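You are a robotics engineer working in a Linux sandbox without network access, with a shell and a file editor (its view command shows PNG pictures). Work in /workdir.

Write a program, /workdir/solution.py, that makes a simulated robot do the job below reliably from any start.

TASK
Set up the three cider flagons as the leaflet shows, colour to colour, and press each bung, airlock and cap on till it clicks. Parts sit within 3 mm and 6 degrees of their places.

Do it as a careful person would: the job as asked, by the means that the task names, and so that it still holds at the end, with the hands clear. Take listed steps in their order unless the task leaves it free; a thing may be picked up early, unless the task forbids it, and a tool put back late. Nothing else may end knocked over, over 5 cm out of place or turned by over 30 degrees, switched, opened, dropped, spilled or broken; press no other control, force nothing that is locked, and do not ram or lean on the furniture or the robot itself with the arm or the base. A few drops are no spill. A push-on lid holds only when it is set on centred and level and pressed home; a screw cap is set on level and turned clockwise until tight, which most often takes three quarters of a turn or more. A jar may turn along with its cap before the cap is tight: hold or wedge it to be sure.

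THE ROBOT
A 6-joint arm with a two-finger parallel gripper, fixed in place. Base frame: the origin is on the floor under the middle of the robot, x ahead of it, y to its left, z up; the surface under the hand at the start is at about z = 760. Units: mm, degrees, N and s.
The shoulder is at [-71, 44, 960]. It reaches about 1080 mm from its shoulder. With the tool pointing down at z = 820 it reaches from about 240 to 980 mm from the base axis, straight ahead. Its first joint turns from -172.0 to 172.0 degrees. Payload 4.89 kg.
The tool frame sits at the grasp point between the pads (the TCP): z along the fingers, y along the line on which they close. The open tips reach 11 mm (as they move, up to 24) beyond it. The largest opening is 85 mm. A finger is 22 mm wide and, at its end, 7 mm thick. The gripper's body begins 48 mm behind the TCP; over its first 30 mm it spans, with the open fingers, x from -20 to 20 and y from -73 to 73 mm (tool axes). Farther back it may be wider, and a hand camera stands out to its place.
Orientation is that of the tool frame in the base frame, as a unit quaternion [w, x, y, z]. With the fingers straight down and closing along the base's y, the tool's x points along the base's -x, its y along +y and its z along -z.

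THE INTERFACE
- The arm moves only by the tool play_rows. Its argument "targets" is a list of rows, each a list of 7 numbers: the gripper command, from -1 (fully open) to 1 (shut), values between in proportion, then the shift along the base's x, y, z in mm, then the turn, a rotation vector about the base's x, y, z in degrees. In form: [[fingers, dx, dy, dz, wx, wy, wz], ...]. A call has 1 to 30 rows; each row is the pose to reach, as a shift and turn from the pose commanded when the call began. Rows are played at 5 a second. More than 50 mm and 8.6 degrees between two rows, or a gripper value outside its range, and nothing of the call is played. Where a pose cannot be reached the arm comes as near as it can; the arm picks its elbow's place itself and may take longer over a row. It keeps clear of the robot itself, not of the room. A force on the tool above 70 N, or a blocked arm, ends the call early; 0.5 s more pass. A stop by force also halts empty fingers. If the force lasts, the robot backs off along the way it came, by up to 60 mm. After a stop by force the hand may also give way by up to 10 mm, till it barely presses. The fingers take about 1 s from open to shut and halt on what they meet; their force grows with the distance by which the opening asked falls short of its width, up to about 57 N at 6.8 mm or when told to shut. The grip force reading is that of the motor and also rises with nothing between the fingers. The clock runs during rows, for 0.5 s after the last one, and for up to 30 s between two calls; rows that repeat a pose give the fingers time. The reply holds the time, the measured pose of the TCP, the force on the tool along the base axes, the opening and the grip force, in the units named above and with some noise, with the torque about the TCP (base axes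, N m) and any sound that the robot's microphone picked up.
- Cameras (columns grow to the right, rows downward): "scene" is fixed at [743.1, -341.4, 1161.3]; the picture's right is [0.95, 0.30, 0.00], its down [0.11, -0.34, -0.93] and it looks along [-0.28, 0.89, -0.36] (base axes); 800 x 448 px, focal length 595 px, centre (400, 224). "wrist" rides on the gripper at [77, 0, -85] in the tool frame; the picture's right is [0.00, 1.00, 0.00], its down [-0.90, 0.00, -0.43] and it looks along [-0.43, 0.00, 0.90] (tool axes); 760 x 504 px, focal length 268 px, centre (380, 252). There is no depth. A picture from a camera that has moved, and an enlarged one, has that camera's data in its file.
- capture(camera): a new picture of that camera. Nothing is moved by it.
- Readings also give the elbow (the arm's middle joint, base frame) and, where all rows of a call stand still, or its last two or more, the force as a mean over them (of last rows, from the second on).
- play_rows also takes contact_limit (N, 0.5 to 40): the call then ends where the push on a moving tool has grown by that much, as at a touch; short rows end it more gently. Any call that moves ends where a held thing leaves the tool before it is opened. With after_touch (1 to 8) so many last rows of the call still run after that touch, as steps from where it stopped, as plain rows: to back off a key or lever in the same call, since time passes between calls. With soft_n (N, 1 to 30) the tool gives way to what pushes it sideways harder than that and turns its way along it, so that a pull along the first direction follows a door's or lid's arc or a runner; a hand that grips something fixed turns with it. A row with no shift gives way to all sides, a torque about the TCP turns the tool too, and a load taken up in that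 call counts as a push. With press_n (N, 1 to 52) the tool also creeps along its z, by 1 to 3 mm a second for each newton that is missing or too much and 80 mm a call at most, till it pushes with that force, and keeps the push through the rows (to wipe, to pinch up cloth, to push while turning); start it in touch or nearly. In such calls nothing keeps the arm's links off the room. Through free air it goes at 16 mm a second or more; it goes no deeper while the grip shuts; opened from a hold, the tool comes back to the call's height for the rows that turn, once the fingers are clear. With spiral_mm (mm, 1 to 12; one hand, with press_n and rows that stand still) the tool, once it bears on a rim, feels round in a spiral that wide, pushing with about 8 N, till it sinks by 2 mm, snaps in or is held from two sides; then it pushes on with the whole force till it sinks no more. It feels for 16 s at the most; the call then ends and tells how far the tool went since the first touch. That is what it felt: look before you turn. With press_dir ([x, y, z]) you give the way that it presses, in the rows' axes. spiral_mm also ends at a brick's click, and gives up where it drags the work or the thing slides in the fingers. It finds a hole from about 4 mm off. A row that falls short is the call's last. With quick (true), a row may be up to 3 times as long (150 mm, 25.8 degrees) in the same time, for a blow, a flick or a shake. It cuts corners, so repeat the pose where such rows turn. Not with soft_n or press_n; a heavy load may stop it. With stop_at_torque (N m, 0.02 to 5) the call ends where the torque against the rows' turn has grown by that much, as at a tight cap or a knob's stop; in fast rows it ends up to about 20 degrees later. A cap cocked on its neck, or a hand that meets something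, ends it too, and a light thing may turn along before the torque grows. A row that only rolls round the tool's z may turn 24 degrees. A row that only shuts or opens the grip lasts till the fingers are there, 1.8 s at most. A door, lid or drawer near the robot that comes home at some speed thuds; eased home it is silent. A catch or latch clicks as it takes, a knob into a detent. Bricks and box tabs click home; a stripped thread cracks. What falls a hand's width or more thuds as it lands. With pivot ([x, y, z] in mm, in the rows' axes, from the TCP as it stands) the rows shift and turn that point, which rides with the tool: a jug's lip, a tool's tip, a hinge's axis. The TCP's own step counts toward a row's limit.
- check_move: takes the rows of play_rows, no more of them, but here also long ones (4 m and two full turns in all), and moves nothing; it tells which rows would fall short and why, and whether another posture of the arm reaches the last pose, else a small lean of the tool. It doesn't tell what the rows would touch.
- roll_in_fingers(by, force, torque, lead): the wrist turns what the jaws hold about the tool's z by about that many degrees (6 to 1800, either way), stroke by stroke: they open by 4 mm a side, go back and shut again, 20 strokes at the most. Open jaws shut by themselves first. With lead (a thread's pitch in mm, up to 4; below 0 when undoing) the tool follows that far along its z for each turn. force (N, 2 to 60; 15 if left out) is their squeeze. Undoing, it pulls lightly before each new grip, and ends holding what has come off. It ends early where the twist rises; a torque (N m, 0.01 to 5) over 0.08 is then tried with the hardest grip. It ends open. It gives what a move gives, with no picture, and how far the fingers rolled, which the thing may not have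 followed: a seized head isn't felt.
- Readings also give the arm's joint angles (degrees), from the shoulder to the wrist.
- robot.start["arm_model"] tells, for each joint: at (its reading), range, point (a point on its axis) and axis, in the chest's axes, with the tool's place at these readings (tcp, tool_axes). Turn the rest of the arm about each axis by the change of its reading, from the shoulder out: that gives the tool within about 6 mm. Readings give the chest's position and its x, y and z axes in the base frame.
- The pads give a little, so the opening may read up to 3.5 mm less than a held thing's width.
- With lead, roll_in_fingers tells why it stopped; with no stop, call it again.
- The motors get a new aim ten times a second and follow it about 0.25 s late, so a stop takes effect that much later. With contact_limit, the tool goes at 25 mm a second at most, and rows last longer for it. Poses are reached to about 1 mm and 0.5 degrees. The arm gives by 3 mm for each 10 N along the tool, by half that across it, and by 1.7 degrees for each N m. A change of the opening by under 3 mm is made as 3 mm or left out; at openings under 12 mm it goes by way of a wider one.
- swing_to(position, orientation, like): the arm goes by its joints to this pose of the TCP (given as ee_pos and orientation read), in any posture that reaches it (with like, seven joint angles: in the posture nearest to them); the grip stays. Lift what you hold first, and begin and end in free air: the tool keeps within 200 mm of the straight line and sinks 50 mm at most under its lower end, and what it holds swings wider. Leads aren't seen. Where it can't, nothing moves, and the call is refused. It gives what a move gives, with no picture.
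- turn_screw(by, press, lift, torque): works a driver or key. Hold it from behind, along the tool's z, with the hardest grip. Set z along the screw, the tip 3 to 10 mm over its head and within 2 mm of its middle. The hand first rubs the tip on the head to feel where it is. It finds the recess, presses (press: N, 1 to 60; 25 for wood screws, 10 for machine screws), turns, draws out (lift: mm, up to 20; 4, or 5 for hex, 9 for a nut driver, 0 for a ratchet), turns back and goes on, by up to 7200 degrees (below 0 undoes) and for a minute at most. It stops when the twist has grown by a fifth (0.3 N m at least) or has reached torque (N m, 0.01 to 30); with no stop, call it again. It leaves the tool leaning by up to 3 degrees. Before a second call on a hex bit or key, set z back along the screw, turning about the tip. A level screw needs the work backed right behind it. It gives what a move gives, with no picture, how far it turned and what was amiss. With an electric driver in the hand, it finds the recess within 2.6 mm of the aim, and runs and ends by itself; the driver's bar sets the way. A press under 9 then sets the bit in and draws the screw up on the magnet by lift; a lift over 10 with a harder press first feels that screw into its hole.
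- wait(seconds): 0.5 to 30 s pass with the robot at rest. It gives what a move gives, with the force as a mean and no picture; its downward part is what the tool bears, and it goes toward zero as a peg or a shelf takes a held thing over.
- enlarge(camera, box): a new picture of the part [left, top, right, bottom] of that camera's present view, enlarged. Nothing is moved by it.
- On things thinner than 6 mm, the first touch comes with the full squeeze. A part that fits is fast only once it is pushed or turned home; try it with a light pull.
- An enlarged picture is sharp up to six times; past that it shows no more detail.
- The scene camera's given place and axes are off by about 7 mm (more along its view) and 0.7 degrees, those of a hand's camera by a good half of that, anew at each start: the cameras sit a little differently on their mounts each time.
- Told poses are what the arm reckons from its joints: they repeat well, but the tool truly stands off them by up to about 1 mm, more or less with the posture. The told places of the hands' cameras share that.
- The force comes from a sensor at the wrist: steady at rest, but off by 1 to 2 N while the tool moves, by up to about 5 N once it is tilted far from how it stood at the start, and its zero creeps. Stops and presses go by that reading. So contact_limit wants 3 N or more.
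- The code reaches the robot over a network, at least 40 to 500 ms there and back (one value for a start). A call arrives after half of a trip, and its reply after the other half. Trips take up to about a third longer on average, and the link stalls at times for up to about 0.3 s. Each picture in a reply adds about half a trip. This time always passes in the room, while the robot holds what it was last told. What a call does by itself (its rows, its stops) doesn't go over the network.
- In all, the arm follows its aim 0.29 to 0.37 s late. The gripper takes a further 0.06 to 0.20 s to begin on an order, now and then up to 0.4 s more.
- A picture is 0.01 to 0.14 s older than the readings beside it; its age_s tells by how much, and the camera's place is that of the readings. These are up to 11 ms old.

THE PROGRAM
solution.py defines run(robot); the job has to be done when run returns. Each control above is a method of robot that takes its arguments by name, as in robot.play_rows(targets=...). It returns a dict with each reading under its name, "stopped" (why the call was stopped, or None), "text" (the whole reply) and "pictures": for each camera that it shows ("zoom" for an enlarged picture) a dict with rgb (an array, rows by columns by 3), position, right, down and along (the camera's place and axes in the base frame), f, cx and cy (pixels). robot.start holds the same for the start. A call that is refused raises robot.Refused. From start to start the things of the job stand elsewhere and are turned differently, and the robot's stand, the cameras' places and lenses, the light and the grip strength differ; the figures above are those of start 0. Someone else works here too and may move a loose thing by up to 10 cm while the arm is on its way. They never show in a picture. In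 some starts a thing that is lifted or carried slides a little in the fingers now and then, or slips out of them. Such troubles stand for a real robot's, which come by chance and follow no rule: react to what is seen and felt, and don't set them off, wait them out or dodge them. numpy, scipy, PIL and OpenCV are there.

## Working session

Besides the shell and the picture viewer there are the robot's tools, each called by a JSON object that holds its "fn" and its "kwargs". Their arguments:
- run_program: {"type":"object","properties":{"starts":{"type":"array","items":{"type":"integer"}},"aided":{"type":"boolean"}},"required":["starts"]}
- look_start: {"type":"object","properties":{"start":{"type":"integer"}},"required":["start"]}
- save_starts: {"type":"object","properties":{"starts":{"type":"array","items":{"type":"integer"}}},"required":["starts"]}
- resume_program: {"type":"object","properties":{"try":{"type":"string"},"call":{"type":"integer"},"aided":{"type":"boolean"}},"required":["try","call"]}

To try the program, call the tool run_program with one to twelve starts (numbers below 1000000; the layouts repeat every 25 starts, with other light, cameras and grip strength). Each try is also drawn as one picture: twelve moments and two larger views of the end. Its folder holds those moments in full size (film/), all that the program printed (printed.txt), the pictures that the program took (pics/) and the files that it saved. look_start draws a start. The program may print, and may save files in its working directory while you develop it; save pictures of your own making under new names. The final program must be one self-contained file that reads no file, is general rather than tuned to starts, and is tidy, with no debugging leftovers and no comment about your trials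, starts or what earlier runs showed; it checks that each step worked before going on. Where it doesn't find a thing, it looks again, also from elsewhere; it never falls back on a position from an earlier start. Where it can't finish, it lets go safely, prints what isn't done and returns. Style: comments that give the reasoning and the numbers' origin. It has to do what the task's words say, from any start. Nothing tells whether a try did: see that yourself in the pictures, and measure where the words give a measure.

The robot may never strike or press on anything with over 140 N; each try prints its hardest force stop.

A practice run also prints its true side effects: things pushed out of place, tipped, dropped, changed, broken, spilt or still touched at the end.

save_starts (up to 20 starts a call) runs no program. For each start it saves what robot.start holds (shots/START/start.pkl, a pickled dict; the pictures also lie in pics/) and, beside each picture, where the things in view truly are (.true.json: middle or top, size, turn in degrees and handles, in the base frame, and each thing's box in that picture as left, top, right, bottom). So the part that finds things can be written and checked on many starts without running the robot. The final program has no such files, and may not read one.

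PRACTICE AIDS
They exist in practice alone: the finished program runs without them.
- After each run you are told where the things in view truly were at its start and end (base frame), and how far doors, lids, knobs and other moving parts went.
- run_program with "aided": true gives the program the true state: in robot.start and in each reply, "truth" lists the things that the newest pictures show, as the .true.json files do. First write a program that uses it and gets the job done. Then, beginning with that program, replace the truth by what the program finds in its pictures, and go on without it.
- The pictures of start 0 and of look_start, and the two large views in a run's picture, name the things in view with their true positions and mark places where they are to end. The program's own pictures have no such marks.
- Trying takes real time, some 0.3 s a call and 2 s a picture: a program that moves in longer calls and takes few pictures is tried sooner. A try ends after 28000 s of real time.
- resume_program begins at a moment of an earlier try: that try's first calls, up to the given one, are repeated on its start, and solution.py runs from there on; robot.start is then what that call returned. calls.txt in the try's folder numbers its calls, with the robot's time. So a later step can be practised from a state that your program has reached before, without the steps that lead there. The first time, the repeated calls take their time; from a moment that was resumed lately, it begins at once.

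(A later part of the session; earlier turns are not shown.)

View /workdir/v/a.png

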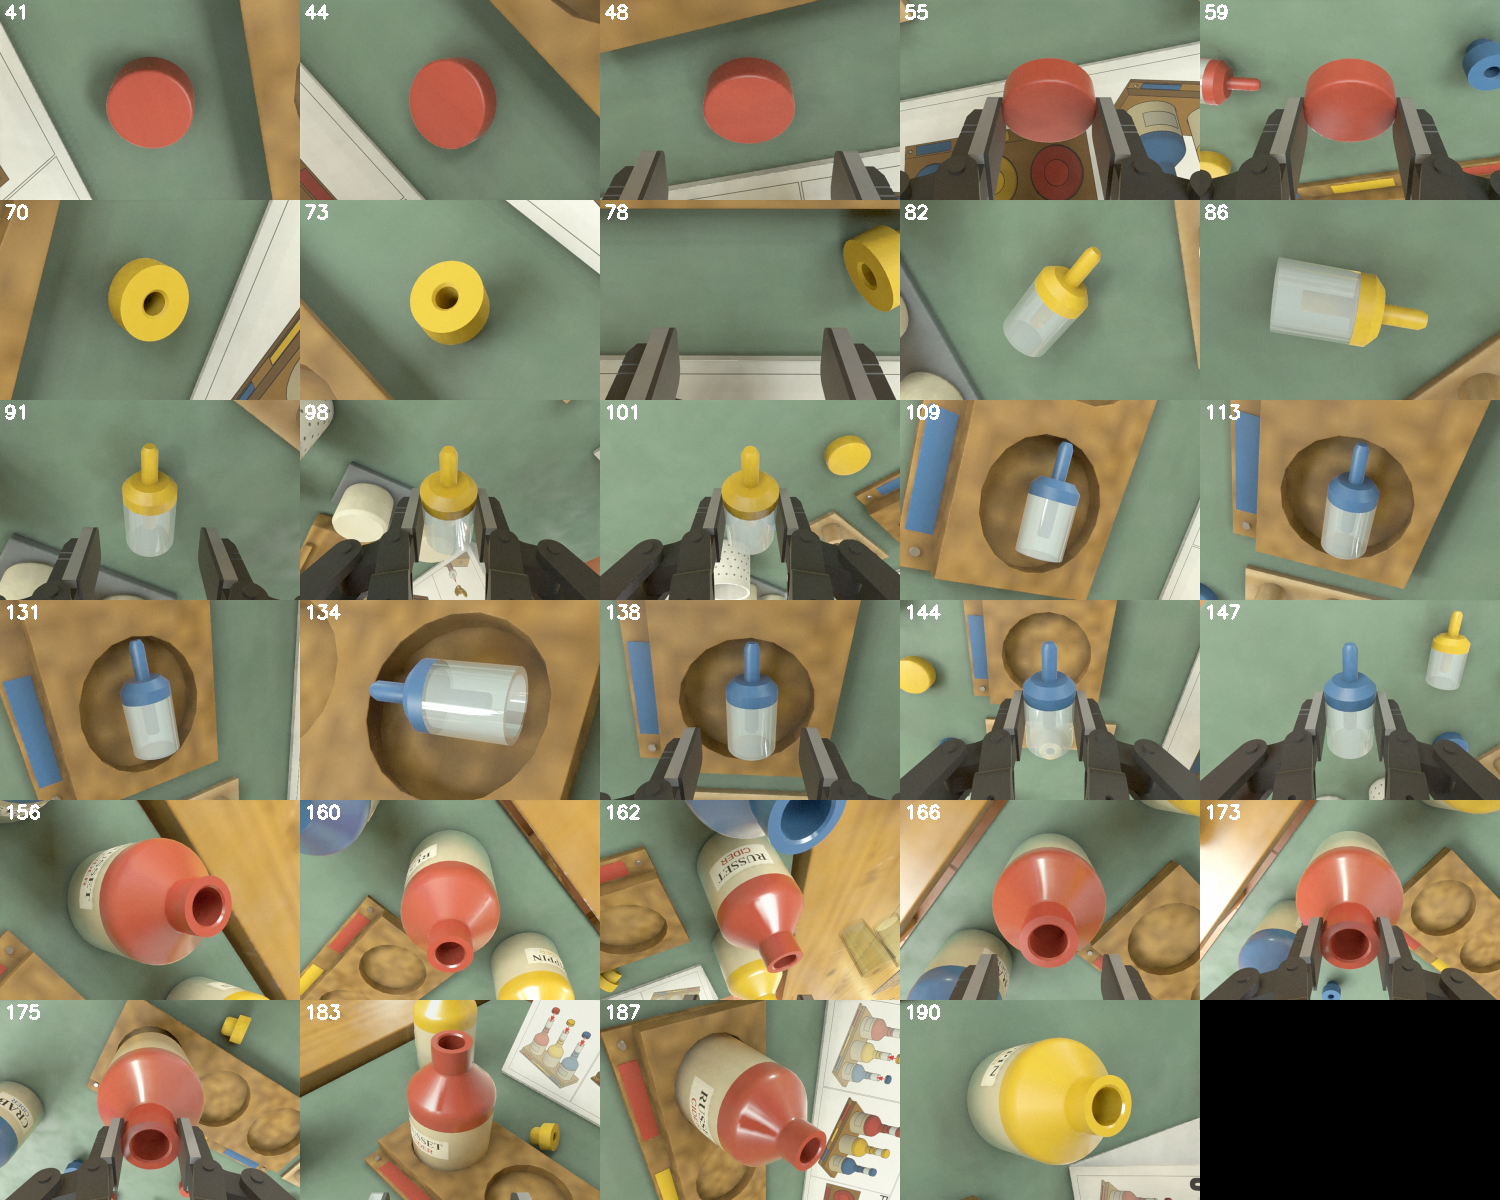

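```bash
cd /workdir && for d in runs/051_start* runs/055_start*; do cmp -s $d/solution.py solution.py && v=same || v=DIFF; echo "$d $v slips=$(grep -c 'left the tool' $d/printed.txt) moved=$(grep -c 'no longer where' $d/printed.txt) | $(grep -v 'left the tool\|no longer where\|All three' $d/printed.txt | cut -c15-70 | tr '\n' ';')"; done
```

```text
runs/051_start400 same slips=1 moved=1 | the blue flagon does not find its way in;
runs/051_start401 same slips=1 moved=0 | the red bung has to be laid better first;the red bung has slid too far in the fingers;
runs/051_start403 same slips=0 moved=1 | 
runs/051_start404 same slips=0 moved=0 | the yellow flagon does not find its way in;
runs/051_start405 same slips=1 moved=0 | 
runs/051_start407 same slips=0 moved=1 | 
runs/051_start409 same slips=0 moved=0 | 
runs/051_start411 same slips=0 moved=0 | 
runs/051_start412 same slips=0 moved=1 | 
runs/051_start413 same slips=1 moved=0 | 
runs/051_start416 same slips=1 moved=1 | 
runs/051_start423 same slips=0 moved=1 | 
runs/055_start402 same slips=0 moved=0 | the blue bung has not clicked;
runs/055_start406 same slips=0 moved=0 | 
runs/055_start408 same slips=1 moved=0 | 
runs/055_start410 same slips=0 moved=3 | the yellow bung has to be laid better first;
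runs/055_start414 same slips=0 moved=0 | 
runs/055_start415 same slips=0 moved=1 | 
runs/055_start417 same slips=0 moved=0 | 
runs/055_start418 same slips=0 moved=0 | 
runs/055_start419 same slips=0 moved=1 | 
runs/055_start420 same slips=1 moved=0 | 
runs/055_start421 same slips=0 moved=0 | 
runs/055_start422 same slips=0 moved=1 | 
```

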